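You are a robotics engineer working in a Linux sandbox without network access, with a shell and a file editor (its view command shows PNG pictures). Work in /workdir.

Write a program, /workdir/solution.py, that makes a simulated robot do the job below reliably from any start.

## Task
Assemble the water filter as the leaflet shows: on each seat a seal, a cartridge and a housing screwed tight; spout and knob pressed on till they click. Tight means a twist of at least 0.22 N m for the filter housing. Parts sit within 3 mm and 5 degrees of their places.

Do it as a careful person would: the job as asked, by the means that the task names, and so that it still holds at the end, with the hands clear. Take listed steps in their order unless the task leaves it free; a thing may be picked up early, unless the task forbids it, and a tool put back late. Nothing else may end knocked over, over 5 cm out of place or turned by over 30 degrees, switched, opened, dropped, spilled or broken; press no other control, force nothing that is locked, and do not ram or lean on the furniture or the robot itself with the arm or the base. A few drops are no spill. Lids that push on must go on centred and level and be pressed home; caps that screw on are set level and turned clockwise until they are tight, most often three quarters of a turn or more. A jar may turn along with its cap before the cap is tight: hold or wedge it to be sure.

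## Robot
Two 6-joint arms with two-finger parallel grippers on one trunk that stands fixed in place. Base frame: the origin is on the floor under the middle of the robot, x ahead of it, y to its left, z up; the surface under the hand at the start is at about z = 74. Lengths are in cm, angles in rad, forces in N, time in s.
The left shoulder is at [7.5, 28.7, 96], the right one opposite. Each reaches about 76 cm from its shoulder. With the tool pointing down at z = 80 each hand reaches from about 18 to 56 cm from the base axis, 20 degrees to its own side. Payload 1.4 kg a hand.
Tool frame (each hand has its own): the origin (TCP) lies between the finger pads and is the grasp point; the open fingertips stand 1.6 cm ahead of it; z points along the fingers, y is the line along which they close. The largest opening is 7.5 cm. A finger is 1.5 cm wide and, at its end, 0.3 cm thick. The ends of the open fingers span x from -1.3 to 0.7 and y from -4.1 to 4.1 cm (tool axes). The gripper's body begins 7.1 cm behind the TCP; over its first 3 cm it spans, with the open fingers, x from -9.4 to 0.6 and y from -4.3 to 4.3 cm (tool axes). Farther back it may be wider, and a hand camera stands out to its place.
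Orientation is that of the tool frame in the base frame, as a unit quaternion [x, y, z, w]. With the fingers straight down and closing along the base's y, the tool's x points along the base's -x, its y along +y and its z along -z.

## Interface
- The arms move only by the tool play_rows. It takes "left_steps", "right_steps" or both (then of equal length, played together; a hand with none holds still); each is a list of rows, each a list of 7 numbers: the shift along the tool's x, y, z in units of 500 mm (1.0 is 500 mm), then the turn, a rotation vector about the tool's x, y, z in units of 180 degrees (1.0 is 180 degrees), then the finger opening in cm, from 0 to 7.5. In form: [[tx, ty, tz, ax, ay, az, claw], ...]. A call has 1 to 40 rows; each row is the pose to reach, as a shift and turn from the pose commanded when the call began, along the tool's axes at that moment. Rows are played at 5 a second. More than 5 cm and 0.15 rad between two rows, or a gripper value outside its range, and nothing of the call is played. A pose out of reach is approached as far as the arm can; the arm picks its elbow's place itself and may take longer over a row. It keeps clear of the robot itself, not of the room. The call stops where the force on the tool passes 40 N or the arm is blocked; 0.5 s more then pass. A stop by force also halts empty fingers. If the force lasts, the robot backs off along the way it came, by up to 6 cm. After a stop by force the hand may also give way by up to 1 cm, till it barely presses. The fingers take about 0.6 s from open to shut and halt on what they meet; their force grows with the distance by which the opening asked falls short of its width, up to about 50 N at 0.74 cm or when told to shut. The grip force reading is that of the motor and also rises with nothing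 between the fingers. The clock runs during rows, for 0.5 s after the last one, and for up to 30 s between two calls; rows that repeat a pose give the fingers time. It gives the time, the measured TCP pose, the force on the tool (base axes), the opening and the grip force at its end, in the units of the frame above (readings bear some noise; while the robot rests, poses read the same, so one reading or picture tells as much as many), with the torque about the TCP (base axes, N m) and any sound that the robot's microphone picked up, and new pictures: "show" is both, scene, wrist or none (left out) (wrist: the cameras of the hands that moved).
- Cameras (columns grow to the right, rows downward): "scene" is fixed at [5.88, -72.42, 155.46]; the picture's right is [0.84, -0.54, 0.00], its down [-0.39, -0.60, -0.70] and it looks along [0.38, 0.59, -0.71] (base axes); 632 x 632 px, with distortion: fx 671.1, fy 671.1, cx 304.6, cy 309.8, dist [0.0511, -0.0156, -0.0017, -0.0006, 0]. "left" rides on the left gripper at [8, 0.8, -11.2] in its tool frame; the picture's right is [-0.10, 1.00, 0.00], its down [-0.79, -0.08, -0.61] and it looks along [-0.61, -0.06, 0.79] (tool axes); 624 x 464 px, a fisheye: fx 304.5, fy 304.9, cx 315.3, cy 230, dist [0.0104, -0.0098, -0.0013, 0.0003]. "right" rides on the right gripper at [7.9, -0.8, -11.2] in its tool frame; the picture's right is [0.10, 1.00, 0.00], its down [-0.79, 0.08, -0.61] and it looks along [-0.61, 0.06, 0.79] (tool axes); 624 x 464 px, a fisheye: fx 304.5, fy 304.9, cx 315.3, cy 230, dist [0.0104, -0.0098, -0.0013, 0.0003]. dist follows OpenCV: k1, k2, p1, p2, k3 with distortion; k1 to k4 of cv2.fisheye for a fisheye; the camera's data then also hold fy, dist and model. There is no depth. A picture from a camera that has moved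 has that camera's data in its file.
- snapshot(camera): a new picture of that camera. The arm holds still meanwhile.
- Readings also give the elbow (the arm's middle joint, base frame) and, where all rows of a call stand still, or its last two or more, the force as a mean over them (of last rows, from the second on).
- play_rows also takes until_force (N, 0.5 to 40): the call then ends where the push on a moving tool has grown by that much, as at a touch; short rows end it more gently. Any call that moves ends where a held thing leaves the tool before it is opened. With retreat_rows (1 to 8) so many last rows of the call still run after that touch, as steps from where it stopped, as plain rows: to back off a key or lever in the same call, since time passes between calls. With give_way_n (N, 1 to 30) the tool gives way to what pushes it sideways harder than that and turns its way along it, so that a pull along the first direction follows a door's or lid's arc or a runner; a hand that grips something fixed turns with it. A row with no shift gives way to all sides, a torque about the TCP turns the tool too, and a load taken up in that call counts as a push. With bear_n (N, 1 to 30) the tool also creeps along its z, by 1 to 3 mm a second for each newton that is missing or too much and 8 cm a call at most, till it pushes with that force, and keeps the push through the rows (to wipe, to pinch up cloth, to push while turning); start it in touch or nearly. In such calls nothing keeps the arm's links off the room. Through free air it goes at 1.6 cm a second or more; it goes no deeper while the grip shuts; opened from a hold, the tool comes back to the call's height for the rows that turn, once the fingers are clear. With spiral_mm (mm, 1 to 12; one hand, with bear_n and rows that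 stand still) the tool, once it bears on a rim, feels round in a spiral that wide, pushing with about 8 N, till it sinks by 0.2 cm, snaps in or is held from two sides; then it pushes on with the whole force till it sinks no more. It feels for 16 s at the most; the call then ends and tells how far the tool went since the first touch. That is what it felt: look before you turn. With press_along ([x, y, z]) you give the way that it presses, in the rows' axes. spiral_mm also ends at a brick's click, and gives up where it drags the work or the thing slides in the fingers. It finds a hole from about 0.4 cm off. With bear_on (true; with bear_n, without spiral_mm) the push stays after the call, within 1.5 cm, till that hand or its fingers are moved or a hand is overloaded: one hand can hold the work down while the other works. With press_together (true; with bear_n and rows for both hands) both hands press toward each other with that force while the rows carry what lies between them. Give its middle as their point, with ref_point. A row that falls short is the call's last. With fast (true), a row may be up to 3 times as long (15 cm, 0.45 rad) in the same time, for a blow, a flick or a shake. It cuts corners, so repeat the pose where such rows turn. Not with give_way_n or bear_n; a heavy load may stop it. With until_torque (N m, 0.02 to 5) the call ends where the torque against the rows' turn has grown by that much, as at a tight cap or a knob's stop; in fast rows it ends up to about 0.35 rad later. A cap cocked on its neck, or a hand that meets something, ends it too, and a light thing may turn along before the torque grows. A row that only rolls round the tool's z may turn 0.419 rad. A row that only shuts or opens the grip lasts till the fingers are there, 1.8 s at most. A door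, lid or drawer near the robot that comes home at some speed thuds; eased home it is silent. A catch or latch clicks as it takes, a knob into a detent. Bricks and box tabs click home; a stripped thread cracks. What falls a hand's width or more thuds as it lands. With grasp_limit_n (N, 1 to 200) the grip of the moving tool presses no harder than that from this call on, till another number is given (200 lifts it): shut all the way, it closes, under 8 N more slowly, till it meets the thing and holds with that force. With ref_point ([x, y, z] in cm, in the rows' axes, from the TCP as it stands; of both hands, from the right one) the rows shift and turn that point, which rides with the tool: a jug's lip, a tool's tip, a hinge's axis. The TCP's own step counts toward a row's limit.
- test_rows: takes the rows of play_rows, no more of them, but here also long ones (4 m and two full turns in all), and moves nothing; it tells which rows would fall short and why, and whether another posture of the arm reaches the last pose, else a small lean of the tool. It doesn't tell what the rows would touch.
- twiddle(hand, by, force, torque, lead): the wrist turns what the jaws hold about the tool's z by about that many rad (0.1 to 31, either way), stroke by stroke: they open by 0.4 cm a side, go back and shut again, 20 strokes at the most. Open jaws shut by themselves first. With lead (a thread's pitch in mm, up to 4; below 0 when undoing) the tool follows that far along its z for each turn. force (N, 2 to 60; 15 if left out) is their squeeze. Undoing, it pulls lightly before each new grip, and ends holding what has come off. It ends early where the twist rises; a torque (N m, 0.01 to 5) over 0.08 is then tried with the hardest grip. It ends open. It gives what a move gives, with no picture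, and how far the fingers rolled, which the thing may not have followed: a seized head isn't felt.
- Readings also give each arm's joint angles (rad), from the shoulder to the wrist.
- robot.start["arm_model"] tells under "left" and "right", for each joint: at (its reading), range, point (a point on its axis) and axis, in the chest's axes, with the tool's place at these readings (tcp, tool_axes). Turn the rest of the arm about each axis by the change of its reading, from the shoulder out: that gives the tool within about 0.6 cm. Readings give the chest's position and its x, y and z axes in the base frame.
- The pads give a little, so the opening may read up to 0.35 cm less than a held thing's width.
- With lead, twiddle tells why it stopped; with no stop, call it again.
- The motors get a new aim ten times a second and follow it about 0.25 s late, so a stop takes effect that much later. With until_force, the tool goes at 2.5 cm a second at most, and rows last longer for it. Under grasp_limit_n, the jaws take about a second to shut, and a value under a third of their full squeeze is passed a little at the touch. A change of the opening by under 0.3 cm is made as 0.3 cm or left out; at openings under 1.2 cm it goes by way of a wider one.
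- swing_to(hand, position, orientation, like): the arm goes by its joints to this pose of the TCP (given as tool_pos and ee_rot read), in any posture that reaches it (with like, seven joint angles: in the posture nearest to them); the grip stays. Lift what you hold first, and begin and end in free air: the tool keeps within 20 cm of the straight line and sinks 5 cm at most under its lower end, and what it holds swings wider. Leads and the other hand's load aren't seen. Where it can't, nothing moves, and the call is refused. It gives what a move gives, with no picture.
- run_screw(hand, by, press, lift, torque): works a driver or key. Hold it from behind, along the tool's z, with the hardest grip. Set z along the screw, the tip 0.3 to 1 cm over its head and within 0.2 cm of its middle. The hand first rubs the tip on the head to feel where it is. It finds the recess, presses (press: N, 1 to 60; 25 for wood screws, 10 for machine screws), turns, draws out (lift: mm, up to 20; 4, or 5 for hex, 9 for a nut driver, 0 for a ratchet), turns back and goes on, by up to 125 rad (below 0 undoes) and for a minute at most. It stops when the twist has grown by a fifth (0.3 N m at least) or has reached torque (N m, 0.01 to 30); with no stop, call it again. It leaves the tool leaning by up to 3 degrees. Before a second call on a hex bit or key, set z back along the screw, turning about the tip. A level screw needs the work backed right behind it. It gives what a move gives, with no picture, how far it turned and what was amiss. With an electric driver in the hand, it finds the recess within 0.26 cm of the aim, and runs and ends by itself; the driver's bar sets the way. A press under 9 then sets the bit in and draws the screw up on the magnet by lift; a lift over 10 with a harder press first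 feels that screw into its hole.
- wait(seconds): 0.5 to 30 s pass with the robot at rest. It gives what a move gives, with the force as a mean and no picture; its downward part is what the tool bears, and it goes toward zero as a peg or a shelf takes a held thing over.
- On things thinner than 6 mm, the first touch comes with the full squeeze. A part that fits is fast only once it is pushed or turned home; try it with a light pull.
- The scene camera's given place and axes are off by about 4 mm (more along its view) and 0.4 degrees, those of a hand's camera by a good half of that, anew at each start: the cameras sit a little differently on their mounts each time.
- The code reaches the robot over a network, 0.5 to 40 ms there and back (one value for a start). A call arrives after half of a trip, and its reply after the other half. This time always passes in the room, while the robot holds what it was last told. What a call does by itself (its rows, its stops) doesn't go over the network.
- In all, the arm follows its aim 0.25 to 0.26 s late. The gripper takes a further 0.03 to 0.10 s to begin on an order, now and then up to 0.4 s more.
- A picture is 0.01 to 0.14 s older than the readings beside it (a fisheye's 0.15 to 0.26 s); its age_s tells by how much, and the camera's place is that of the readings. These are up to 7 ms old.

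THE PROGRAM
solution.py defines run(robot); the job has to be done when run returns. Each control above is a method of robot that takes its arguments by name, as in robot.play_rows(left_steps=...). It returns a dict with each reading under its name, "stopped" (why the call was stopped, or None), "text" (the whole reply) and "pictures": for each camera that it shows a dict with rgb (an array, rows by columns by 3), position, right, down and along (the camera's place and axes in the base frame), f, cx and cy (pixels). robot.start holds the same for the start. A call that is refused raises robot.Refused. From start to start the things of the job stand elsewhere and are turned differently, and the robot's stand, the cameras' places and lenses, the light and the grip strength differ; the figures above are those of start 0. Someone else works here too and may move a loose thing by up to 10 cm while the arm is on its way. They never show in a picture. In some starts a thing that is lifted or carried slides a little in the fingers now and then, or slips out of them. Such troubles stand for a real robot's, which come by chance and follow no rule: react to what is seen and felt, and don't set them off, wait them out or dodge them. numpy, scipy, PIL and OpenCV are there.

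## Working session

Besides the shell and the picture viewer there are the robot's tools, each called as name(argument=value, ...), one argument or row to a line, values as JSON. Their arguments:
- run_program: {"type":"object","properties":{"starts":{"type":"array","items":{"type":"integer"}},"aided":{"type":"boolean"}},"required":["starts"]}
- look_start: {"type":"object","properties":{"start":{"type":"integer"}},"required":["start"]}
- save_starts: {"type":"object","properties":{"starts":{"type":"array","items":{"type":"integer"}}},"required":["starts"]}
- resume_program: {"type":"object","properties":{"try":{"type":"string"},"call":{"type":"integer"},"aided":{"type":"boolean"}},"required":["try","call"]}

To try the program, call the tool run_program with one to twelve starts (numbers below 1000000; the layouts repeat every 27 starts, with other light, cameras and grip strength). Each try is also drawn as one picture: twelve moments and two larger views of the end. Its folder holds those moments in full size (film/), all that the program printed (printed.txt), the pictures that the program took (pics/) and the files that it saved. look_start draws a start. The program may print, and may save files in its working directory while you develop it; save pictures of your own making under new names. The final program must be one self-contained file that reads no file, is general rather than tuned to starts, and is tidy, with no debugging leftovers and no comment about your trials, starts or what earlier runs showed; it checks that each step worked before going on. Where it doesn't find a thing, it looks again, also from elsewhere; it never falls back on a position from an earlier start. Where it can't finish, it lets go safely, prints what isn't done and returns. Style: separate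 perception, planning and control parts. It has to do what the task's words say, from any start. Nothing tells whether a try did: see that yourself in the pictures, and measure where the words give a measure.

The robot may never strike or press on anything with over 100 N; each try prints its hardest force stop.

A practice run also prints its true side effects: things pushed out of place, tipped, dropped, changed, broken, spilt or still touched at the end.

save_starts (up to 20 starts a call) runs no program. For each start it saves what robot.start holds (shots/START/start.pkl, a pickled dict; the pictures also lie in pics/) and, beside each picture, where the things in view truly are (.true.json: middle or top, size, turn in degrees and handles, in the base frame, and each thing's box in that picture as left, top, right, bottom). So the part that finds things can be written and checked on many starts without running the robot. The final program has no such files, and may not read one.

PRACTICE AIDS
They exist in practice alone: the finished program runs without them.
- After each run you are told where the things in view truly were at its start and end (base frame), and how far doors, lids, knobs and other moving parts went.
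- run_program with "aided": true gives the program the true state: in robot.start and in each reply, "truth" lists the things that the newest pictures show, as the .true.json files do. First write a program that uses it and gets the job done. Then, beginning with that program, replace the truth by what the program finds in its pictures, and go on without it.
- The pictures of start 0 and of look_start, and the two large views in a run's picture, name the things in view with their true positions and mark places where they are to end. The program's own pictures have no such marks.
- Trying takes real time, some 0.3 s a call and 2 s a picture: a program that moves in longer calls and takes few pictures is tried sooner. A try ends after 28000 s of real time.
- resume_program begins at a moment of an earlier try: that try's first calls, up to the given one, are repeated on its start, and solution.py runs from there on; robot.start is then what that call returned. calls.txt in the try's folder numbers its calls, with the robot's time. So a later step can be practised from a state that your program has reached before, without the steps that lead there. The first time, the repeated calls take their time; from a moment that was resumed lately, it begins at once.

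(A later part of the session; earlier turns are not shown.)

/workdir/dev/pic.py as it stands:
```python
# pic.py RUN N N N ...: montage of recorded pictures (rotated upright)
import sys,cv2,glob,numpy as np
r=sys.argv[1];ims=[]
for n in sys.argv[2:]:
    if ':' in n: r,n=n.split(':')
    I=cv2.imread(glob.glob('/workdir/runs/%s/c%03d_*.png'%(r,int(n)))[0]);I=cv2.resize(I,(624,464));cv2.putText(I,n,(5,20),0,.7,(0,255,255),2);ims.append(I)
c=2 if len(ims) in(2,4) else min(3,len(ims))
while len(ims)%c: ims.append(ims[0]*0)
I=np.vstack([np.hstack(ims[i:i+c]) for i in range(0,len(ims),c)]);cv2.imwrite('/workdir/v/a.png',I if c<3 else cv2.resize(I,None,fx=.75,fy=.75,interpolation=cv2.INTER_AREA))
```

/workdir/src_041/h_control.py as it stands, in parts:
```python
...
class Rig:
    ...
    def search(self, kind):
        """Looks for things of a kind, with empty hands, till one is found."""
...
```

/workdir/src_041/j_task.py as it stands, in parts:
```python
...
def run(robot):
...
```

```bash
cd /workdir; cat src/h_control*; cat dev/ld.py; cat dev/wrap.py
```

```text
# ======================================================================================
# Control: the motions of one arm
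# ======================================================================================

class Arm:
    """Moves an arm by its joint angles. Poses are true ones, as far as the arm's model knows them."""

    SHAKE = 2.2 * DEAD_BAND * [1, 1, -1, 1, 1, 1]

    def __init__(self, robot, side):
        self.robot, self.side, self.reading = robot, side, robot.start
        self.model = ArmModel(robot.start, side)
        self.aim, self.opening = self.joints, WIDEST
        self.load, self.grip = None, None       # the thing in the hand, and its pose in the tool's frame
        self.held_width, self.open_width = None, None
        self.clicks = 0

    @property
    def joints(self):
        return self.model.motor_state(self.reading)

    @property
    def tool(self):
        return self.model.tool(self.joints)

    @property
    def command(self):
        return self.model.tool(self.aim)

    @property
    def holds(self):
        return abs(self.reading[self.side + "_opening"] - self.held_width) < 0.3

    @property
    def twist(self):
        """The torque about the upright with which the work resists a clockwise turn (N m)."""
        return self.reading[self.side + "_ft_torque"][2]

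    @property
    def load_balls(self):
        if self.load is None:
            return NO_LOAD
        return np.c_[apply(self.grip, self.load.kind.balls[:, :3]), self.load.kind.balls[:, 3]]

    @property
    def grasp(self):
        return grasps([(inv(self.grip), self.held_width, self.open_width, 0.0)])

    def play(self, path, opening=None, may_stop=False, show="none", **options):
        """Plays a list of postures and tells why that ended early, if it may and did."""
        self.opening = self.opening if opening is None else float(opening)
        for first in range(0, len(path), 40):
            part = np.array(path[first:first + 40])
            moves = inv(self.model.nominal.tool(self.aim)) @ self.model.nominal.tool(part)
            rows = np.c_[moves[:, :3, 3] / 50, rotvec(moves[:, :3, :3]) / np.pi, np.full(len(part), self.opening)]
            try:
                self.reading = self.robot.play_rows(**{self.side + "_steps": rows.tolist()}, **options,
                                                    show=show if first + 40 >= len(path) else "none")
            except self.robot.Refused as refusal:
                raise Mishap(f"a move was refused: {refusal}") from None
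            self.clicks += any(sound in str(self.reading.get("heard")) for sound in ("snap", "click"))
            stop = self.reading["stopped"] or ("out of reach" if "out of reach" in self.reading["text"] else None)
            self.aim = self.joints if stop else part[-1]
            if stop and not may_stop:
                raise Mishap(f"the {self.side} arm stopped: {stop}")
            if stop:
                return stop
        return None

    def line(self, *tools, step=2.0):
        """The postures that lead straight from pose to pose."""
        poses = []
        for a, b in itertools.pairwise((self.command,) + tools):
            distance, angle = gap(a, b)
            poses += list(between(a, b, int(max(distance / step, angle / 0.1)) + 1))
        path, margin = self.model.solve(np.array(poses))
        if margin.min() < min(self.model.solve(self.command)[1], 0) - 0.02:
            raise Mishap(f"a pose is beyond the {self.side} arm's reach")
        return list(path)

    def shaken(self, path):
        """A path followed by a fading shake, which frees the joints from their friction."""
        end = path[-1] if path else self.aim
        return path + [end + self.SHAKE * (1 - i / 6) * (-1) ** i for i in range(6)] + [end, end]

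    def trembling(self, path, strength):
        """A path with a tremble laid over it, which keeps the joints from sticking."""
        return [q + strength * self.SHAKE * (-1) ** i for i, q in enumerate(path)]

    def settle(self, path, **options):
        """Comes to rest in free air, exactly at the end of a path."""
        self.play(self.shaken(path), **options)
        self.aim = self.joints

    def reach(self, *tools, step=1.2, **options):
        """Goes straight through poses and makes sure that nothing kept the hand from the last."""
        self.play(self.shaken(self.line(*tools, step=step)), **options)
        if gap(self.tool, tools[-1])[0] > 0.9:
            raise Mishap(f"something is in the way of the {self.side} hand")
        self.aim = self.joints

    def slide(self, *tools, step=0.4):
        """Goes through poses in light touch with something."""
        path = self.line(*tools, step=step)
        self.play(self.trembling(path, 0.6) + path[-1:] * 2)

    def shut(self, width, squeeze):
        """Grips something of a known width."""
        self.held_width, self.open_width = width, self.opening
        self.play([self.aim] * 2, 0, grasp_limit_n=squeeze)
        if not self.holds:
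            raise Mishap(f"the {self.side} hand missed its grip")

    def release(self):
        """Takes the strain off what is gripped and opens the fingers."""
        if abs(self.joints - self.aim).max() > 1.5 * DEG:
            self.play(paced(self.model, [self.aim, self.joints]), may_stop=True)
        self.play([self.aim] * 2, self.open_width, may_stop=True)
        self.load = None

    def withdraw(self, tool):
        """Goes straight to a pose to get clear, as far as the arm's reach allows."""
        path, margin = self.model.solve(between(self.command, tool, int(gap(self.command, tool)[0] / 1.5) + 2))
        path = list(path[:max(np.cumprod(margin > -0.02).sum(), 1)])
        self.play(path + path[-1:], may_stop=True)

    def press(self, force, point):
        """Builds up a force on a point and takes it back at once."""
        ends = [self.aim, self.model.pushing(self.joints, force, point)]
        ramp = paced(self.model, ends, 1.8, 0.06)
        if len(ramp) > 19:
            ramp = paced(self.model, ends, 3.5, 0.12)
        self.play(ramp + ramp[::-1] + [self.joints], may_stop=True)


# ======================================================================================
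# Control: travelling and looking
# ======================================================================================

class Rig:
    """The two arms and the cameras. One arm works at a time, while the other waits at its side."""

    def __init__(self, robot):
        self.robot, self.world = robot, World()
        self.arms = {side: Arm(robot, side) for side in SIDES}
        self.models = {side: arm.model for side, arm in self.arms.items()}
        self.eyes = Eyes(robot.start, self.models)

    @property
    def busy(self):
        """The arm that moved last."""
        return max(self.arms.values(), key=lambda arm: arm.reading["time"])

    def mate(self, arm):
        return next(other for other in self.arms.values() if other is not arm)

    def obstacles(self, arm):
        mate = self.mate(arm)
        return self.world.solids(arm.load) + arm_solids(mate.model, mate.joints)

    def route(self, arm, tool):
        goal, margin = arm.model.solve(tool)
        if margin < -0.02:
            raise Mishap(f"a pose is beyond the {arm.side} arm's reach")
        opening = arm.held_width if arm.load else arm.opening
        return paced(arm.model, plan_transit(arm.model, arm.aim, goal, opening, arm.load_balls, self.obstacles(arm)))

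    def park(self, arm):
        if gap(arm.tool, parking(arm.side))[0] > 3:
            arm.play(self.route(arm, parking(arm.side)))

    def travel(self, arm, tool, opening=None):
        """Takes a hand to a pose, sets its fingers there and gives its camera's view."""
        self.park(self.mate(arm))
        path = self.route(arm, tool)
        if opening is not None and opening != arm.opening:
            arm.play(path)
            path = []
        arm.settle(path, opening=opening, show="wrist")
        return self.look(arm)

    def look(self, arm):
        """The view in an arm's latest picture. A part in the hand is measured in it, and masked."""
        view = self.eyes.view(arm.side, arm.reading["pictures"][arm.side], arm.reading)
        if arm.load:
            if not arm.holds:
                raise Mishap(f"the {arm.load.kind.name} has slipped from the hand")
            arm.grip = fit_held(self.world, view, arm.load, arm.grip)
            arm.load.pose = view.tool @ arm.grip
            view.cover([solid.surface(0.15) for solid in arm.load.solids])
        return view

    def views(self, arm, target, subject=None, like=None, opening=None, distance=12.0):
        """Views of a point from up to three places, with the arm near the tool pose `like`."""
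        self.park(self.mate(arm))
        posture = arm.aim if like is None else arm.model.solve(like)[0]
        screens = [solid for thing in self.world.all(LOOSE, FITTED) if thing not in (subject, self.world.base)
                   for solid in thing.solids]
        eyes = []
        for _ in range(3):
            price, tool = plan_view(arm.model, target, distance, posture, self.obstacles(arm), screens,
                                    arm.load_balls, eyes)
            if not np.isfinite(price):
                raise Mishap(f"the {arm.side} hand finds no place to look from")
            view = self.travel(arm, tool, opening)
            eyes.append(view.eye)
            yield view

    def tour(self, shift=(0, 0, 0)):
        """Views of the whole table from both hands and, last, from the scene camera."""
        views = []
        for arm in self.arms.values():
            views += [self.travel(arm, tool, WIDEST) for tool in survey_poses(arm.model, shift)]
        self.park(self.busy)
        picture = self.robot.snapshot(camera="scene")["pictures"]["scene"]
        return views + [self.eyes.view("scene", picture, self.busy.reading)]

    def survey(self):
        """Finds the filter base, calibrates the arms on it and charts the table."""
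        start = self.robot.start
        views = [self.eyes.view(side, start["pictures"][side], start) for side in SIDES]
        for shift in SURVEY_SHIFTS:
            *more, scene = self.tour(shift)
            views += more
            if sight := first_sight(self.models, views, scene):
                break
        else:
            raise Mishap("the filter base was not found")
        self.world.place_base(calibrate(list(self.models.values()), *sight))
        aim_scene(scene, self.world.base.pose)
        for view in views:
            view.camera = self.models[view.side].camera(view.joints)
        chart = chart_of(self.world, views + [scene])
        complete(self.world, chart)
        map_table(self.world, chart)

    def sweeps(self, places):
        """Sets of views: round each of some places, then over the whole table."""
        for place in places:
            with contextlib.suppress(Mishap):
                yield list(self.views(self.arms[SIDES[int(place[1] < 0)]], place, opening=WIDEST, distance=20))
        for shift in SURVEY_SHIFTS[::-1]:
            views = self.tour(shift)
            aim_scene(views[-1], self.world.base.pose, self.world.blockers(self.world.base))
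            yield views

    def search(self, kind):
        """Looks for things of a kind, with empty hands, till one is found."""
        world, known = self.world, len(self.world.all(LOOSE, kind=kind))
        for thing in world.all(LOST, kind=kind):
            thing.sought = True
        for views in self.sweeps([thing.centre for thing in world.all(LOST, kind=kind)]):
            complete(world, chart_of(world, views))
            if len(world.all(LOOSE, kind=kind)) > known:
                return

    def search_lost(self):
        """Looks for the parts that have gone from their places, so that none stands in the way unseen."""
        for kind in INVENTORY:
            if kind.grasps and not all(thing.sought for thing in self.world.all(LOST, kind=kind)):
                self.search(kind)
# load(run, call) -> rig, sites from a saved state (offline)
import sys, os, pickle
sys.path.insert(0,'/workdir/dev')
import glob
exec(''.join(open(f).read() for f in sorted(glob.glob('/workdir/src/*.py')))+open('/workdir/dev/wrap.py').read())
def load(run, call):
    d='/workdir/runs/'+run
    while not os.path.exists(d + '/c000_scene.png') or os.path.exists(d + '/from.txt'): d = '/workdir/runs/' + open(d + '/from.txt').read()
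    start = pickle.load(open(d + '/calls.pkl', 'rb'))[2]
    for c, p in start['pictures'].items(): p['rgb'] = np.ascontiguousarray(cv2.imread(d + '/c000_%s.png' % c)[:, :, ::-1])
    class R: pass
    r=R(); r.start=start; rig=Rig(r); sites=[Site(*row) for row in SITES]; done=set()
    _restore(rig,sites,done,pickle.load(open('/workdir/runs/%s/s%03d.pkl'%(run,call),'rb'))); _S.update(rig=rig,out=sys.stdout,last=start)
    return rig,sites


# ---- development recorder and tracer (not part of the final program)
import pickle as _pk, time as _tm, os as _os, traceback as _tb
RESUME = None; PARTS = 99
class Enough(Exception): pass
np.set_printoptions(precision=2, suppress=True, linewidth=250)
_S = dict(n=0, depth=0, fits=[], truth=[], last=None, out=None, rig=None, sites=None, done=None, k=0)
def say(*a): print('%3d %s' % (_S['n'], ' ' * _S['depth']) + ' '.join(' '.join(str(x).split()).replace('[ ', '[').replace(' ]', ']') for x in a), file=_S['out'], flush=True)
class Recorder:
    def __init__(s, robot, start=None):
        s.robot = robot; s.Refused = robot.Refused; s.start = start or robot.start; s.live = 'offline' not in vars(type(robot))
        if s.live: s.f = open('calls.pkl', 'wb')
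        s.save('start', {}, robot.start)
    def save(s, name, kw, r):
        if 'time' in r: _S['last'] = r
        if r.get('truth'): _S['truth'] = r['truth']
        if not s.live: return
        q = dict(r); q['pictures'] = {c: {k: v for k, v in p.items() if k != 'rgb'} for c, p in (r.get('pictures') or {}).items()}
        for c, p in (r.get('pictures') or {}).items(): cv2.imwrite('c%03d_%s.png' % (_S['n'], c), p['rgb'][:, :, ::-1], [cv2.IMWRITE_PNG_COMPRESSION, 1])
        _pk.dump((name, kw, q), s.f); s.f.flush()
    def call(s, name, kw):
        r = getattr(s.robot, name)(**kw); _S['n'] += 1; s.save(name, kw, r)
        if r.get('stopped') or r.get('heard') or 'out of reach' in r['text']: say('!!', (r.get('stopped') or '')[:90], r.get('heard') or '', 'OUT OF REACH' * ('out of reach' in r['text']))
        return r
    def play_rows(s, **kw): return s.call('play_rows', kw)
    def snapshot(s, **kw): return s.call('snapshot', kw)
_TN = {'seal': 'sealing', 'housing': 'housing', 'spout': 'swivel', 'knob': 'knob', 'seal rest': 'rest', 'spout holder': 'holder', 'filter base': 'filter base'}
def _true(th):
    n = _TN.get(th.kind.name, th.kind.name.split()[0]); l = [t for t in _S['truth'] if n in t['name']]
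    return min(l, key=lambda t: norm(np.array(t['centre']) - th.centre)) if l else None
def _tt(th, local=False):
    t = _true(th)
    if not t: return ''
    b = [x for x in _S['truth'] if 'filter base' in x['name']]
    if local and b:
        B = pose(rz(b[0]['yaw'] * DEG), b[0]['centre'][:2] + [74.5]) @ pose(p=X)
        return '| T %s tilt %d yaw %d' % (apply(inv(B), t['centre']) - th.kind.centre[2] * Z, t['tilt'], wrap((t['yaw'] - b[0]['yaw']) * DEG) / DEG)
    return '| T %s tilt %d yaw %d' % (np.array(t['centre']), t['tilt'], t['yaw'])
def _lean(T): return 'lean%d' % np.degrees(np.arccos(np.clip(-T[2, 2], -1, 1)))
def _sup(): return ' '.join('%.2f/%.2f' % f for f in _S['fits'][-3:])
def _hook(owner, name, before=None, after=None):
    f = owner[name] if isinstance(owner, dict) else getattr(owner, name)
    def g(*a, **k):
        if before: say(name, *before(*a, **k)); _S['depth'] += 1
        _S['fits'] = []; t = _tm.process_time()
        try: r = f(*a, **k)
        finally: _S['depth'] -= bool(before)
        t = _tm.process_time() - t
        if after:
            o = after(r, *a, **k)
            if o: say(name, *o, 'cpu%.0f' % t if t > 2 and not before else '')
        return r
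    if isinstance(owner, dict): owner[name] = g
    else: setattr(owner, name, g)
_G = globals(); _fit_pose = fit_pose
def fit_pose(*a, **k):
    r = _fit_pose(*a, **k); _S['fits'].append((r.support, r.in_view)); return r
def _leg(l): return ('none',) if not l else (l.side, '%.1f' % l.price, l.thing.centre, _lean(l.take) if l.take is not None else '', 'o%.1f' % l.opening, *(('->', 'site' if l.stop.site else l.leave[:3, 3], _lean(l.leave)) if l.stop else ()))
def _rel(world, base):
    a = _S['rig'].busy
    if not a.load or base is None: return ''
    H = inv(base) @ a.load.pose; return 'held at %s tilt %s %s' % (H[:3, 3], np.degrees(H[:2, 2]).round(), _tt(a.load, True))
_hook(_G, 'plan_leg', None, lambda r, *a, **k: _leg(r))
_hook(_G, 'plan_rescue', None, lambda r, w, m, t: (t.kind.name,) + _leg(r))
_hook(_G, 'bring_forward', lambda r: ())
_hook(_G, 'plan_rest', None, lambda r, *a, **k: _leg(r))
_hook(_G, 'plan_stroke', None, lambda r, m, t, a, s: (m.side, 'want %d' % np.degrees(a)) + (('none',) if not r else ('%.1f' % r.price, _lean(r.tools[0]), '%d deg' % np.degrees(r.angle), r.opening)))
for _n in ('follow', 'follow_spout'): _hook(_G, _n, None, lambda r, w, v, t: (t.kind.name, 'NONE' if r is None else apply(r, t.kind.centre) - t.centre, _sup(), _tt(t) if r is None else '') if r is None or _S.get('picking') else None)
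_sift = sift
def sift(*a):
    r = _sift(*a); _S['fits'].append((r[1], 0)); return r
_hook(_G, 'sight_base', None, lambda r, w, v, k=None: ('NONE' if r is None else '%s %.1f' % ((r - (w.base.pose if k is None else k))[:3, 3], np.degrees(gap(r, w.base.pose if k is None else k)[1])), _sup(), _rel(w, r)))
_hook(_G, 'fit_held', None, lambda r, w, v, t, g: ('KEPT' if r is g else '%s %.1f' % (apply(r, t.kind.centre) - apply(g, t.kind.centre), np.degrees(angle_between(r[:3, 2], g[:3, 2]))), _sup(), 'w%.2f' % _S['last'][v.side + '_opening']))
_hook(_G, 'fit_seated', None, lambda r, w, v, s, b: ('NONE' if r is None else '%s tilt %s yaw %d' % (r[:3, 3] - s.spot * [1, 1, 0], np.degrees(r[:2, 2]).round(), np.degrees(heading(r[:3, 0]))), _sup(), _tt(s.thing, True)))
_hook(_G, 'triangulate', None, lambda r, w, v: [x for t in w.all(LOOSE, LOST, kind=SPOUT) for x in (t.state, t.centre, 'tilt %.1f roll %.1f' % (np.degrees(np.arccos(np.clip(t.pose[2, 2], -1, 1))), np.degrees(np.arcsin(t.pose[2, 0]))), _sup(), _tt(t))])
_tube = tube_scores
def tube_scores(*a):
    r = _tube(*a); _S['fits'].append((r.max(), 0)); return r
_hook(_G, 'hook_heading', None, lambda r, v, s, e: ('NONE' if r is None else '%.1f' % np.degrees(r), 'expected %.1f' % np.degrees(e), _sup(), _tt(s.thing, True)))
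_hook(_G, 'review', None, lambda r, w, v: ('CHANGED', [t.kind.name for t in w.all(LOST)]) if r else None)
_hook(World, 'add', None, lambda r, w, t: (t.kind.name, t.centre, _tt(t)))
_hook(_G, 'turn_once', None, lambda r, a, p: ('twist %.2f' % a.twist, 'rest', len(r), 'grip %.0f' % a.reading[a.side + '_grip_force'], 'lag', (a.tool - a.command)[:3, 3]))
_hook(Arm, 'shut', None, lambda r, a, w, s: ('w%.2f' % a.reading[a.side + '_opening'], 'of', w))
_hook(Arm, 'press', None, lambda r, a, f, p: ('%.0f N' % norm(f), 'clicks', a.clicks))
_hook(Rig, 'search', lambda r, k: (k.name,))
def _percept(name):
    f = _G[name]
    def g(world, view, *a):
        if isinstance(view, list):
            for v in view:
                for t in world.all(LOOSE, LOST, kind=SPOUT): _G['follow'](world, v, t)
            return f(world, view, *a)
        if not hasattr(view, 'free'): return f(world, view, *a)
        if _S.get('pf') is None: _S['pf'] = open(_S.get('pfname', 'percepts.pkl'), 'wb')
        T = world.things; enc = lambda x: ('T', T.index(x)) if isinstance(x, Thing) else ('S', x.name, T.index(x.thing)) if isinstance(x, Site) else x
        d = dict(name=name, n=getattr(view, 'n', _S['n']), view={k: v for k, v in vars(view).items() if k not in ('rgb', 'free')}, free=cv2.imencode('.png', view.free)[1], truth=_S['truth'],
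                 things=[(t.kind.name, t.pose.copy(), t.state) for t in T], args=[enc(x) for x in a], opening=_S['last'].get(str(view.side) + '_opening'))
        d['result'] = r = f(world, view, *a); _pk.dump(d, _S['pf']); _S['pf'].flush(); return r
    _G[name] = g
for _n in ('follow', 'follow_spout', 'sight_base', 'fit_held', 'fit_seated', 'triangulate'): _percept(_n)
_ev = Eyes.view
def _evn(s, *a):
    v = _ev(s, *a); v.n = _S['n']; return v
Eyes.view = _evn
_pick = pick_up
def pick_up(*a):
    _S['picking'] = 1
    try: return _pick(*a)
    finally: _S['picking'] = 0
for _n in ('pick_up', 'set_down', 'put_on', 'begin_stroke'): _hook(_G, _n, lambda *a, **k: ('t%.0f' % _S['last']['time'],))
_hook(_G, 'plan_touch', None, lambda r, m, s, l, st, so: ('push' if st is PUSH_IN else 'draw', '%.1f' % r[0], l, _lean(r[1][0])))
_hook(Arm, 'slide', None, lambda r, a, *t, **k: (len(t), 'lag', (a.tool - a.command)[:3, 3], 'F', np.array(a.reading[a.side + '_contact_force'])))
_hook(_G, 'let_go', lambda a: ('lag', (a.tool - a.command)[:3, 3]))
_init = Mishap.__init__
def _mishap(s, text): _init(s, text); say('MISHAP', text[:150])
Mishap.__init__ = _mishap
_KINDS = {k.name: k for k in (*INVENTORY, BASE)}
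def _state():
    rig, T = _S['rig'], _S['rig'].world.things; ix = lambda t: None if t is None else T.index(t)
    return dict(call=_S['n'], things=[(t.kind.name, t.pose, t.state) for t in T], walls=[vars(w) for w in rig.world.walls], table=rig.world.table, on_table=rig.world.on_table, gains=rig.eyes.gains,
                sites=[ix(s.thing) for s in _S['sites']], done=[s in _S['done'] for s in _S['sites']],
                arms={k: dict({n: getattr(a, n) for n in ('aim', 'opening', 'grip', 'held_width', 'open_width', 'clicks')}, load=ix(a.load), parameters=a.model.parameters, mount=a.model.mount,
                              reading={x: y for x, y in a.reading.items() if x != 'pictures'}) for k, a in rig.arms.items()})
def _restore(rig, sites, done, d):
    w = rig.world; w.things = [Thing(_KINDS[n], p, s) for n, p, s in d['things']]; w.base = w.things[0]; w.walls = [Solid(**x) for x in d['walls']]; w.table = d['table']; w.on_table = d.get('on_table', True); rig.eyes.gains = d['gains']
    for s, i, x in zip(sites, d['sites'], d['done']):
        s.thing = None if i is None else w.things[i]
        if x: done.add(s)
    for k, a in rig.arms.items():
        x = dict(d['arms'][k]); a.model.set_parameters(x.pop('parameters')); a.model.mount = x.pop('mount'); i = x.pop('load'); a.load = None if i is None else w.things[i]; vars(a).update(x)
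    _S['n'] = d['call']
def _keep():
    if not getattr(_S['rig'].robot, 'live', 0): return
    _pk.dump(_state(), open('s%03d.pkl' % _S['n'], 'wb'))
_fit = fit
def fit(rig, site):
    if site in _S['done']: return True
    _S['k'] += 1
    if _S['k'] > PARTS: raise Enough
    _keep(); say('=====', site.name, 't%.0f' % _S['last']['time'], 'cpu%.0f' % _tm.process_time()); return _fit(rig, site)
def _finisher(f):
    def g(rig, arm, site): _keep(); say('--', f.__name__, 't%.0f' % _S['last']['time']); return f(rig, arm, site)
    return g
FINISHES = {k: _finisher(f) for k, f in FINISHES.items()}
_assemble = assemble
def assemble(rig, sites, done):
    _S.update(sites=sites, done=done)
    if RESUME: _restore(rig, sites, done, _pk.load(open('/workdir/runs/%s/s%03d.pkl' % RESUME, 'rb')))
    say('base', rig.world.base.pose[:3, 3], '%.1f' % np.degrees(heading(rig.world.base.pose[:3, 0])), [len(m.sightings) for m in rig.models.values()], 'lacks', [k.name for k in INVENTORY if rig.world.lacks(k)])
    return _assemble(rig, sites, done)
_survey = Rig.survey
def _surv(rig):
    _S['rig'] = rig
    if not RESUME: _survey(rig)
Rig.survey = _surv
_run = run
def run(robot):
    _S['out'] = _S['out'] or open('out.txt', 'w'); start = None
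    if RESUME:
        d = '/workdir/runs/' + RESUME[0]
        while not _os.path.exists(d + '/c000_scene.png') or _os.path.exists(d + '/from.txt'): d = '/workdir/runs/' + open(d + '/from.txt').read()
        start = _pk.load(open(d + '/calls.pkl', 'rb'))[2]; open('from.txt', 'w').write(RESUME[0]); _S['n'] = RESUME[1]
        for c, p in start['pictures'].items(): p['rgb'] = np.ascontiguousarray(cv2.imread(d + '/c000_%s.png' % c)[:, :, ::-1])
    try: _run(Recorder(robot, start))
    except Enough: pass
    except Exception: say(_tb.format_exc()); raise
    say('end t%.0f cpu%.0f' % (_S['last']['time'], _tm.process_time()))
```

```bash
cd /workdir; cat sec.sh; sh sec.sh 041_start124 280 420 | cut -c1-190 | head -120; cat dev/pc.py
```

```text
# sec.sh RUN FROM TO [width]: lines of a log between two call numbers
awk -v a=$2 -v b=$3 '$1>=a && $1<=b' runs/$1/out.txt | sed -E 's/ +/ /g' | cut -c1-${4:-160}
280 sight_base [0.19 0.09 0.07] 0.4 0.93/0.78 0.94/0.58 
280 pick_up t889
280 follow knob [0.23 -0.02 -0.01] 1.00/1.00 
281 follow knob [-0.08 -0.09 -0.03] 0.90/1.00 
283 shut w2.70 of 2.68 
284 fit_held [0.04 0.03 0.05] 0.0 1.00/0.67 w2.70 
284 plan_leg left 0.0 [37.18 28.34 78.85] lean38 o4.6 -> site lean37 
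285 fit_held [0.01 -0. 0.01] 0.0 0.71/0.67 w2.70 
285 sight_base [-0.11 -0.2 0.16] 0.7 0.97/0.69 0.94/0.54 held at [13.19 -8.99 11.68] tilt [0. 7.] 
285 sight_base [-0.11 -0.2 0.16] 0.7 0.97/0.69 0.94/0.54 held at [13.19 -8.99 11.68] tilt [0. 7.] 
285 put_on t906
286 fit_held [0. 0.02 0.01] 0.0 0.57/0.67 w2.70 
286 fit_held [-0. 0.01 -0.] 0.0 0.60/0.67 w2.70 
286 sight_base [-0.01 -0.03 0.] 0.1 0.90/0.54 held at [13.45 -3.12 6.37] tilt [0. 0.] 
287 fit_held [-0.02 -0.03 -0.02] 0.0 0.86/0.67 w2.70 
287 sight_base [0.02 0.01 -0.03] 0.1 0.91/0.51 held at [13.31 -3.09 5.14] tilt [-0. -0.] 
292 let_go lag [0.02 -0.16 0.36]
294 -- press_home t927
294 plan_stroke left want 0 1.4 lean38 0 deg 4.6 
294 plan_stroke right want 0 0.0 lean0 0 deg 4.6 
297 sight_base [-0.09 0.24 -0.11] 0.3 1.00/0.37 1.00/0.28 
297 fit_seated [0.02 0.05 5.22] tilt [0. 0.] yaw 89 0.35/1.00 0.46/1.00 0.44/1.00 
297 MISHAP the knob sits badly
297 plan_leg right 0.2 [44.24 -7.7 80.67] lean0 o4.6 -> site lean0 
298 follow knob NONE 0.50/1.00 0.27/1.00 
298 add knob [44.66 -7.91 78.38] 
298 review CHANGED [] 
298 plan_leg right 0.1 [44.66 -7.91 78.38] lean10 o4.6 -> site lean10 
298 pick_up t940
298 follow knob [0.15 -0.08 -0.29] 0.96/1.00 
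299 follow knob [-0.5 -0.06 0.37] 0.87/1.00 
301 shut w2.70 of 2.68 
302 fit_held [-0. 0.01 -0.02] 0.0 0.62/0.56 w2.70 
302 plan_leg right 0.1 [44.31 -8.13 82.01] lean10 o4.6 -> site lean9 
303 fit_held [-0. -0. -0.02] 0.0 0.45/0.56 w2.70 
303 sight_base [0.04 0.06 -0.13] 0.3 1.00/0.38 1.00/0.31 held at [13.99 -5.59 13.36] tilt [13. -12.] 
303 put_on t956
304 fit_held [0. 0.01 0.01] 0.0 0.69/0.56 w2.70 
304 fit_held [-0. 0. -0.] 0.0 0.66/0.56 w2.70 
304 sight_base [-0. -0.09 -0.3] 0.2 0.71/0.19 held at [13.37 -3.02 6.62] tilt [0. -0.] 
305 fit_held [0. 0.01 0.] 0.0 0.62/0.56 w2.70 
305 sight_base [-0.19 0.1 0.21] 0.2 0.90/0.17 0.97/0.21 0.90/0.17 held at [13.8 -2.98 5.11] tilt [-0. -0.] 
306 fit_held [-0. -0. -0.] 0.0 0.62/0.56 w2.70 
306 sight_base [0.02 -0. 0.02] 0.1 0.88/0.18 held at [13.57 -3.2 5.29] tilt [0. 0.] 
309 let_go lag [0.13 0.07 0.56]
311 -- press_home t975
311 plan_stroke left want 0 1.4 lean38 0 deg 4.6 
311 plan_stroke right want 0 0.0 lean0 0 deg 4.6 
312 sight_base [0.05 0.04 -0.16] 0.4 1.00/0.38 1.00/0.29 
312 fit_seated NONE 0.00/1.00 0.00/1.00 0.00/1.00 
313 sight_base [0.18 0.14 -0.17] 0.5 0.94/0.73 0.94/0.54 
313 fit_seated NONE 0.12/1.00 0.12/1.00 0.12/1.00 
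314 sight_base [-0.23 0.36 0.] 0.5 0.93/0.70 0.93/0.52 
314 fit_seated NONE 0.08/1.00 0.15/1.00 0.15/1.00 
314 search knob
318 add knob [42.19 -3.43 78.48] 
318 MISHAP the knob has left its site
318 plan_leg right 0.5 [42.19 -3.43 78.48] lean30 o4.6 -> site lean29 
320 sight_base [0.09 0.31 0.14] 0.5 0.95/0.74 0.96/0.57 
320 pick_up t1005
320 follow knob [0.32 0.05 -0.08] 0.92/1.00 
321 follow knob [0.03 0.18 -0.13] 0.89/0.88 
323 shut w2.70 of 2.68 
324 fit_held [0.01 0. 0.02] 0.0 0.52/0.60 w2.70 
324 plan_leg right 0.0 [42.61 -3.23 82.27] lean30 o4.6 -> site lean30 
325 fit_held [0.01 0.04 0.02] 0.0 0.84/0.62 w2.70 
325 sight_base [0.03 0.41 0.09] 0.6 0.52/0.67 0.98/0.55 held at [18.41 -6.13 11.86] tilt [-0. -0.] 
325 sight_base [0.03 0.41 0.09] 0.6 0.52/0.67 0.98/0.55 held at [18.41 -6.13 11.86] tilt [-0. -0.] 
325 put_on t1019
326 fit_held [-0.02 -0.01 -0.03] 0.0 0.81/0.60 w2.70 
326 fit_held [-0. -0.01 -0.] 0.0 0.84/0.60 w2.70 
326 sight_base [-0.06 -0. -0.05] 0.1 0.97/0.52 held at [13.52 -2.93 6.37] tilt [0. 0.] 
327 fit_held [-0.01 0. -0.01] 0.0 0.52/0.60 w2.70 
327 sight_base [0.03 0. -0.01] 0.1 0.98/0.42 held at [13.62 -3.31 5.47] tilt [-0. -0.] 
344 fit_held [-0. -0.01 -0.] 0.0 0.55/0.60 w2.70 
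344 sight_base [-0. -0.02 -0.01] 0.0 0.99/0.46 held at [13.47 -3.09 5.42] tilt [0. -0.] 
360 MISHAP the knob does not go on
361 plan_leg right 2.1 [44.22 -7.31 80.81] lean30 o4.6 -> [31.61 -24.43 76.23] lean29 
362 fit_held [0.01 -0.04 0.01] 0.0 0.81/0.60 w2.70 
362 set_down t1180
363 fit_held [0. -0.01 0.] 0.0 0.90/0.60 w2.70 
364 let_go lag [0.16 0.05 0.05]
366 plan_leg right 0.1 [32. -24. 74.95] lean9 o4.6 -> site lean10 
367 pick_up t1194
367 follow knob [-0.21 -0.38 -0.01] 0.96/1.00 
368 follow knob [0.18 0.03 -0.07] 0.92/1.00 
370 shut w2.70 of 2.68 
371 fit_held [0.02 -0.03 0.13] 0.0 0.97/0.62 w2.70 
371 plan_leg right 0.0 [31.85 -24.41 78.63] lean9 o4.6 -> site lean10 
372 fit_held [-0. 0.02 -0.02] 0.0 0.97/0.62 w2.70 
372 sight_base [-0.08 0.16 -0.15] 0.3 0.99/0.35 0.99/0.29 held at [14.01 -5.51 12.95] tilt [13. -12.] 
372 put_on t1210
373 fit_held [0. -0. 0.02] 0.0 0.59/0.62 w2.70 
373 fit_held [-0. -0. -0.] 0.0 0.59/0.62 w2.70 
373 sight_base [-0.09 -0.12 -0.04] 0.1 0.85/0.19 held at [13.35 -2.78 6.54] tilt [0. -0.] 
374 fit_held [0. -0. 0.] 0.0 0.69/0.62 w2.70 
374 sight_base [0.01 0.04 -0.02] 0.1 0.88/0.18 held at [13.65 -3.3 5.17] tilt [-0. -0.] 
391 fit_held [-0. -0.02 -0.01] 0.0 0.66/0.62 w2.70 
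391 sight_base [-0.03 0.06 -0.01] 0.1 0.94/0.18 held at [13.67 -3.14 5.23] tilt [0. -0.] 
407 MISHAP the knob does not go on
408 plan_leg right 2.1 [43.96 -7.67 80.58] lean10 o4.6 -> [31.87 -23.99 76.61] lean10 
409 fit_held [0. -0. 0.] 0.0 0.88/0.62 w2.70 
409 set_down t1368
410 fit_held [-0. -0.01 -0.01] 0.0 0.94/0.62 w2.70 
411 let_go lag [0.04 0.01 0.14]
413 plan_leg right 0.1 [32. -24. 74.95] lean9 o4.6 -> site lean10 
414 pick_up t1381
414 follow knob [-0.15 0.01 0.] 0.92/1.00 
415 follow knob [0.19 -0.01 -0.07] 1.00/1.00 
417 shut w2.64 of 2.68 
418 fit_held [0.01 -0.04 0.08] 0.0 0.79/0.54 w2.64 
418 plan_leg right 0.1 [32.11 -24. 78.87] lean10 o4.6 -> site lean10 
419 fit_held [-0.01 0.02 -0.06] 0.0 0.82/0.54 w2.64 
419 sight_base [0.05 0.07 -0.09] 0.3 1.00/0.38 1.00/0.31 held at [14.19 -5.55 13.13] tilt [13. -12.] 
419 put_on t1398
420 fit_held [0.01 -0.01 0.06] 0.0 0.61/0.54 w2.64 
420 fit_held [0. -0.01 0.01] 0.0 0.57/0.54 w2.64 
420 sight_base [-0.2 0.01 -0.09] 0.4 0.66/0.20 1.00/0.22 0.91/0.19 held at [13.52 -2.89 6.33] tilt [0. -0.] 
# loader for recorded perception calls: for d in percepts(runs,name): d.world,d.view,d.args,d.result,d.truth,d.base (base pose seen in that view)
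exec(open('/workdir/dev/an3.py').read())
from types import SimpleNamespace as NS
KINDS={k.name:k for k in (*INVENTORY,BASE)}
def percepts(runs,name,kind=None,only=None):
    for run in sorted(glob.glob('/workdir/runs/'+runs)):
        if not os.path.exists(run+'/percepts.pkl'): continue
        f=open(run+'/percepts.pkl','rb');L=[]
        while 1:
            try: L.append(pickle.load(f))
            except Exception: break
        bases={d['n']:d['result'] for d in L if d['name']=='sight_base'};seen=set()
        for d in L:
            if d['name']!=name or only and d['n'] not in only: continue
            w=World();w.things=[Thing(KINDS[n],p,s) for n,p,s in d['things']];w.base=w.things[0];args=[];th=None
            for a in d['args']:
                if isinstance(a,tuple) and a[0]=='T': th=a=w.things[a[1]]
                elif isinstance(a,tuple) and a[0]=='S': th=w.things[a[2]];a=Site(*[r for r in SITES if r[0]==a[1]][0],th)
                args.append(a)
            if kind and kind not in th.kind.name or (d['n'],id(th) if name=='follow' else 0) in seen: continue
            seen.add((d['n'],0))
            v=View.__new__(View);vars(v).update(d['view']);v.free=cv2.imdecode(d['free'],0)
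            v.rgb=np.ascontiguousarray(cv2.imread(run+'/c%03d_%s.png'%(d['n'],v.side or 'scene'))[:,:,::-1])
            if name=='fit_held': th.pose=v.tool@d['result']
            b=[x for x in d['truth'] if 'filter base' in x['name']]
            B=pose(rz(b[0]['yaw']*DEG),b[0]['centre'][:2]+[74.5])@pose(p=X) if b else None
            yield NS(run=os.path.basename(run),n=d['n'],world=w,view=v,args=args,thing=th,result=d['result'],truth=d['truth'],base=bases.get(d['n']),B=B,t=th and truth_of(d['truth'],th),opening=d['opening'])
```

```bash
cd /workdir; cat src/d1_vision* | sed -n 95,208p; grep -n "def knob_outline" -A14 src/c1_parts.py; grep -n "EDGES" -A8 src/c1_parts.py | head -40
```

```text
    def rank(self, outline, poses, reach):
        """How well a model's outline parts inside from outside at each of many poses (-1 to 1)."""
        soft = cv2.GaussianBlur(self.rgb, (0, 0), reach / 2.5)
        table = outline.table
        scores = []
        for batch in np.array_split(inv(self.camera) @ poses, 1 + len(poses) * len(table) // 50000):
            points, turn = apply(batch, outline.points), np.swapaxes(batch[:, :3, :3], 1, 2)
            normal = np.cross(outline.tangents @ turn, points)
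            normal = unit(normal) * (np.sign(dot(normal, outline.outward @ turn)) * norm(points))[..., None]
            pixels = self.pixels(np.array([points + s * reach / self.f * normal for s in (-1, 1)]))
            inside, outside = self.sample(soft, pixels).astype(np.float32)
            step = np.clip(dot(inside - outside, table[:, :3] * self.gain) / (6 * table[:, 4]), -1, 1)
            step = np.where(table[:, 3] > 0, step, abs(step))
            scores.append((step * (self.sample(self.free, pixels).min(0) > 250)).mean(1))
        return np.concatenate(scores)

    def find_edges(self, outline, width):
        """Seeks each point's edge up to `width` pixels across the outline.

        Gives which points are in view, which were found, and the normals of the planes through
        the eye in which they were found.
        """
        rays = outline.points - self.eye
        pixel = norm(rays)[:, None] / self.f
        normal = unit(np.cross(outline.tangents, rays))
        normal *= np.sign(dot(normal, outline.outward))[:, None]
        steps = np.arange(-width - 2, width + 2.01, 0.5)
        lines = outline.points[:, None] + (normal * pixel)[:, None] * steps[:, None]
        pixels = self.project(np.array([lines + k * (outline.tangents * pixel)[:, None] for k in (-1, 0, 1)]))
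        table = outline.table
        signal = dot(self.sample(self.rgb, pixels).mean(0), table[:, None, :3] * self.gain)
        slope = -2 * gaussian_filter1d(signal, 1.5, axis=1, order=1, mode="nearest")
        free = self.sample(self.free, pixels[1]) > 250
        slope = np.where(table[:, 3:4] > 0, slope, abs(slope))
        rows = np.arange(len(rays))
        i = 4 + np.argmax((slope * free * np.exp(-0.35 * (steps / width) ** 2))[:, 4:-4], 1)
        for _ in range(2):
            i = np.clip(i + (slope[rows, i + 1] > slope[rows, i]) - (slope[rows, i - 1] > slope[rows, i]),
                        2, len(steps) - 3)
        a, b, c = slope[rows, i - 1], slope[rows, i], slope[rows, i + 1]
        offset = steps[i] + 0.5 * np.clip(0.5 * (a - c) / np.minimum(a - 2 * b + c, -1e-6), -1, 1)
        planes = unit(np.cross(outline.tangents, rays + normal * pixel * offset[:, None]))
        return free[:, len(steps) // 2], free[rows, i] & (b > table[:, 4]) & (b >= a) & (b >= c), planes


def between_corners(corners):
    """Corners of a convex piece and points between them, since a fisheye bends straight lines."""
    a, b = np.triu_indices(len(corners), 1)
    return np.vstack([corners] + [corners[a] * t + corners[b] * (1 - t) for t in (0.25, 0.5, 0.75)])


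@dataclass
class Fit:
    pose: np.ndarray
    support: float           # share of the outline in view that lies on an edge
    in_view: float           # share of the outline that is in view
    information: np.ndarray


def fit_pose(view, outline_of, guess, spread, widths, frame, blockers=(), start=None):
    """Draws a model's outline onto the edges in a view.

    The pose may turn about and shift along the axes of `frame` by some `spread` from the guess. Points
    of the outline that lie behind one of the `blockers` are left out. The search sets out from `start`.
    """
    prior = np.diag(1 / np.asarray(spread, float) ** 2)
    local, eye = inv(frame) @ guess, apply(inv(frame), view.eye)
    T = guess if start is None else start
    step = inv(frame) @ T @ inv(local)
    x = np.r_[rotvec(step[:3, :3]), step[:3, 3]]
    for width in widths:
        model = outline_of(apply(inv(T), view.eye))
        outline = model.moved(T)
        visible, found, planes = view.find_edges(outline, width)
        visible &= ~hidden(outline.points, view.eye, blockers)
        found &= visible
        points, planes = model.points[found], planes[found] @ frame[:3, :3]
        scales = (view.f / norm(outline.points - view.eye) / outline.table[:, 5])[found]
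        for _ in range(4):
            P = apply(pose(rot(x[:3]), x[3:]) @ local, points)
            miss = dot(planes, P - eye) * scales
            J = np.c_[np.cross(P - x[3:], planes), planes] * scales[:, None]
            weighted = J.T / (1 + (miss / max(width / 3, 0.7)) ** 2) ** 2 / max(width / 3, 1) ** 2
            information = weighted @ J + prior
            x = x - np.linalg.solve(information, weighted @ miss + prior @ x)
        T = frame @ pose(rot(x[:3]), x[3:]) @ local
    return Fit(T, (abs(miss) < 1).sum() / max(visible.sum(), 8), visible.mean(), information)


def best_fit(view, outline_of, starts, spread, frame, blockers):
    """The best of the fits that set out from several poses."""
    fit = partial(fit_pose, view, outline_of, spread=spread, frame=frame, blockers=blockers)
    rough = sorted((fit(T, widths=(9, 5)) for T in starts), key=lambda fit: fit.support)
    return max((fit(each.pose, widths=(4, 3, 2)) for each in rough[-3:]), key=lambda fit: fit.support)


def hidden(points, eye, solids):
    """Which points lie behind a solid."""
    if not len(solids):
        return np.zeros(len(points), bool)
    along = np.linspace(0.12, 1, 22)[:, None] ** 2 * 0.8
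    return clearance(points[:, None] + along * (eye - points)[:, None], 0, solids, 0).min(1) < -0.08


def variations(guess, frame, spans, steps):
    """Poses on a grid of turns about, and shifts along, the axes of a frame."""
    axes = [np.linspace(-span, span, 2 * round(span / step) + 1) if span else [0] for span, step in zip(spans, steps)]
    x = np.stack(np.meshgrid(*axes), -1).reshape(-1, 6)
    return frame @ pose(rot(x[:, :3]), x[:, 3:]) @ inv(frame) @ guess


def best_of(view, outline_of, guess, poses, reach):
    scores = view.rank(outline_of(apply(inv(guess), view.eye)), poses, reach)
    return poses[np.argmax(scores)], scores.max()
148:def knob_outline(eye):
149-    return joined([rims("blue", eye, 1.37, 0, 1.9, 0.12, 40), flanks("blue", eye, 0 * X, 1.37, 0.3, 1.6, 6)])
150-
151-
152-def housing_outline(eye):
153-    out = spokes(40)
154-    near = dot(eye - 2.8 * out, out) > 0
155-    mouth = edge("blue", 2.81 * out, np.cross(Z, out), -Z)
156-    sort, radius = ("collar", 2.6) if eye[2] > 2.5 else ("blue", 2.81)
157-    shoulder = edge(sort, radius * out + 1.6 * Z, np.cross(Z, out), Z)
158-    dome = rims("clear", eye, 2.59, 1.6, 9.7, 0.55, 24)
159-    return joined([mouth[near | (eye[2] < 0)], shoulder[near], flanks("blue", eye, 0 * X, 2.83, 0.2, 1.4, 5),
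160-                   flanks("clear", eye, 0 * X, 2.6, 2.8, 8.8, 10), dome[dome.points[:, 2] > 5]])
161-
162-
19:EDGES = {
20-    "deck": (0, 0, 1, True, 12, 1), "foot": (-0.4, 0, 1, True, 4, 1), "dot": (0, 0, -1, True, 8, 1),
21-    "shade": (-0.3, -0.5, -0.2, True, 2, 1), "any": (0.3, 0.5, 0.2, False, 3, 1), "brass": (1, 1, -2, True, 12, 1),
22-    "red": (1, -1.8, 0, True, 8, 1.5), "blue": (-1, 0, 1, True, 7, 1), "orange": (1, 0, -2, True, 9, 1),
23-    "black": (-0.6, -0.4, 0, True, 5, 1), "white": (0, 0.3, 0.7, False, 4, 1), "clear": (-0.55, 0, 1, True, 2, 2),
24-    "collar": (-1, 0, 1, True, 5, 3.5), "chrome": (-0.5, 0.5, 0.5, False, 4, 1.3),
25-    "steel": (-0.55, 0, 1, True, 6, 1.3), "timber": (0.4, 0.6, 0, True, 4, 1), "finger": (-0.6, -0.3, -0.1, True, 5, 1),
26-}
27-
--
45:        return np.array([EDGES[sort] for sort in self.sorts], np.float32).reshape(-1, 6)
46-
47-    def facing(self, eye):
48-        return self[dot(eye - self.points, self.outward) > 0]
49-
50-
51-def edge(sort, points, tangents, outward):
52-    points, tangents, outward = np.broadcast_arrays(points, tangents, outward)
53-    return Outline(points, tangents, outward, np.full(len(points), sort))
```

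```bash
cd /workdir; grep -n "def cartridge_outline" -A14 src/c1_parts.py; grep -n "def rims" -A22 src/c1_parts.py; grep -n "def fit_resting" -A26 src/d2_find.py; python3 dev/pic.py 041_start124 321 368 415 281
```

```text
142:def cartridge_outline(colour, eye):
143-    glare = 0.035 if colour == "white" else 0.015
144-    return joined([rims(colour, eye, 1.9 + glare, 0.3 * (colour == "orange"), 7.5, 0.3, 40),
145-                   flanks(colour, eye, 0 * X, 1.84 + glare, 0.8, 6.4, 14)])
146-
147-
148-def knob_outline(eye):
149-    return joined([rims("blue", eye, 1.37, 0, 1.9, 0.12, 40), flanks("blue", eye, 0 * X, 1.37, 0.3, 1.6, 6)])
150-
151-
152-def housing_outline(eye):
153-    out = spokes(40)
154-    near = dot(eye - 2.8 * out, out) > 0
155-    mouth = edge("blue", 2.81 * out, np.cross(Z, out), -Z)
156-    sort, radius = ("collar", 2.6) if eye[2] > 2.5 else ("blue", 2.81)
85:def rims(sort, eye, radius, low, high, fillet, count, wall=None):
86-    """Outline of the ends of a cylinder or, with a wall, of the hole in it."""
87-    out = spokes(count)
88-    return swept(sort, eye, radius * out, out, wall, low, high, fillet, wall is not None)
89-
90-
91-def flanks(sort, eye, centre, radius, low, high, count):
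92-    """The two straight sides of an upright cylinder."""
93-    way = (eye - centre)[:2]
94-    spread = np.arccos(min(radius / norm(way), 1))
95-    out = rz(np.arctan2(way[1], way[0]) + np.repeat([spread, -spread], count)) @ X
96-    heights = np.tile(np.linspace(low, high, count), 2)[:, None]
97-    return edge(sort, centre * [1, 1, 0] + radius * out + heights * Z, Z, out)
98-
99-
100-def deck_border():
101-    """Points round the base's body, and the way out at each."""
102-    points, outs = [], []
103-    for quarter in range(4):
104-        a, b, count = (16.5, 5.5, 18) if quarter % 2 == 0 else (5.5, 16.5, 58)
105-        along = ((np.arange(count) + 0.5) / count * 2 - 1)[:, None] * (b - 1.87)
106-        corner = rz((np.arange(6) + 0.5) * np.pi / 12) @ X
107-        R = rz(quarter * np.pi / 2).T
95:def fit_resting(view, kind, guess, blockers, search=0.0):
96-    """The pose of a thing that lies near a guess, after a coarse search as far as asked."""
97-    frame = pose(p=apply(guess, kind.centre))
98-    pixel = norm(frame[:3, 3] - view.eye) / view.f
99-    if search:
100-        swing = 0 if kind.round and abs(guess[2, 2]) > 0.9 else 0.14
101-        step = max(4 * pixel, search / 7)
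102-        poses = variations(guess, frame, (0, 0, swing, search, search, 0), (1, 1, 0.07, step, step, 1))
103-        guess = best_of(view, kind.outline, guess, poses, step / pixel)[0]
104-        frame = pose(p=apply(guess, kind.centre))
105-    tilt = 0.08 if kind is SPOUT else 0.015
106-    widths = (9, 6, 4, 3, 2) if pixel < 0.09 else (6, 4, 3, 2)
107-    return fit_pose(view, kind.outline, guess, (tilt, tilt, 0.15, 0.8, 0.8, 0.3), widths, frame, blockers)
108-
109-
110-def share_in_view(view, thing, blockers):
111-    points = thing.kind.outline(apply(inv(thing.pose), view.eye)).moved(thing.pose).points
112-    return (view.shows(points) & ~hidden(points, view.eye, blockers)).mean()
113-
114-
115-def rests_under_seals(world):
116-    """Likely poses of the seal rest, with scores: the seals lie along it, one of them on its middle."""
117-    places = [seal.pose[:3, 3] for seal in world.all(LOOSE, kind=SEAL)]
118-    return [(0.4, pose(rz(heading(b - a)), [a[0], a[1], TABLE])) for a, b in itertools.permutations(places, 2)]
119-
120-
121-def find(world, chart, kind):
```

View /workdir/v/a.png

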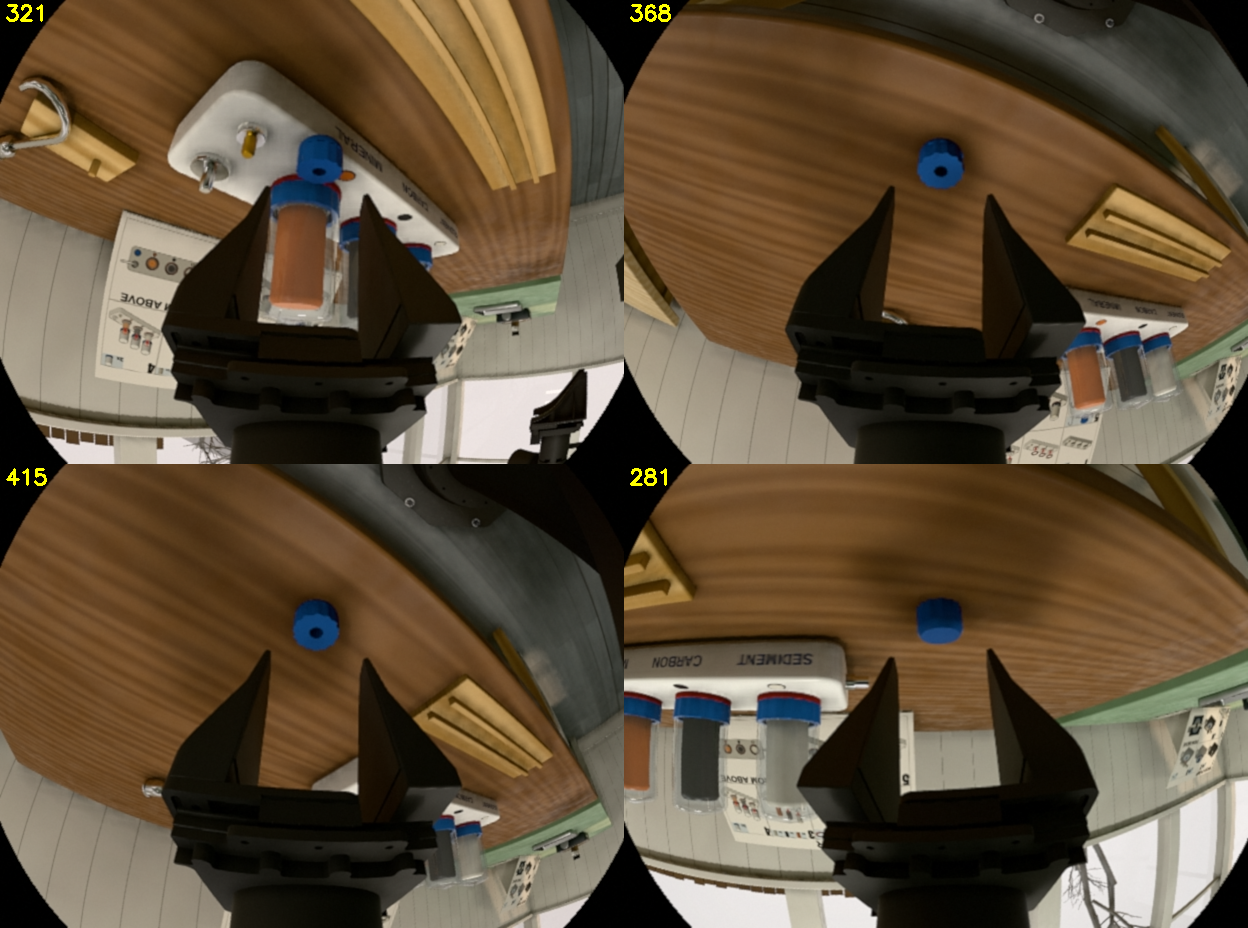

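```bash
cd /workdir; grep -E "follow (white|black|orange)" runs/041_start124/out.txt | cut -c1-100; python3 - <<'E'
import re,subprocess
L=[l.split()[0] for l in open('/workdir/runs/041_start124/out.txt') if re.search('follow (white|black|orange)',l)]
subprocess.run(['python3','dev/pic.py','041_start124',L[1],L[3],L[5],L[4]])
E
```

```text
 63  follow orange cartridge [-0.11 -0. 0.17] 0.94/1.00  
 64  follow orange cartridge [-0.13 -0.05 0.14] 0.90/1.00  
 80  follow black cartridge [0.03 0.34 -0.01] 1.00/1.00  
 81  follow black cartridge [-0.04 -0.01 -0.05] 0.96/1.00  
 96  follow white cartridge [0.15 0.05 -0.13] 0.96/1.00  
 97  follow white cartridge [0.05 -0.04 -0.07] 0.93/1.00  
```

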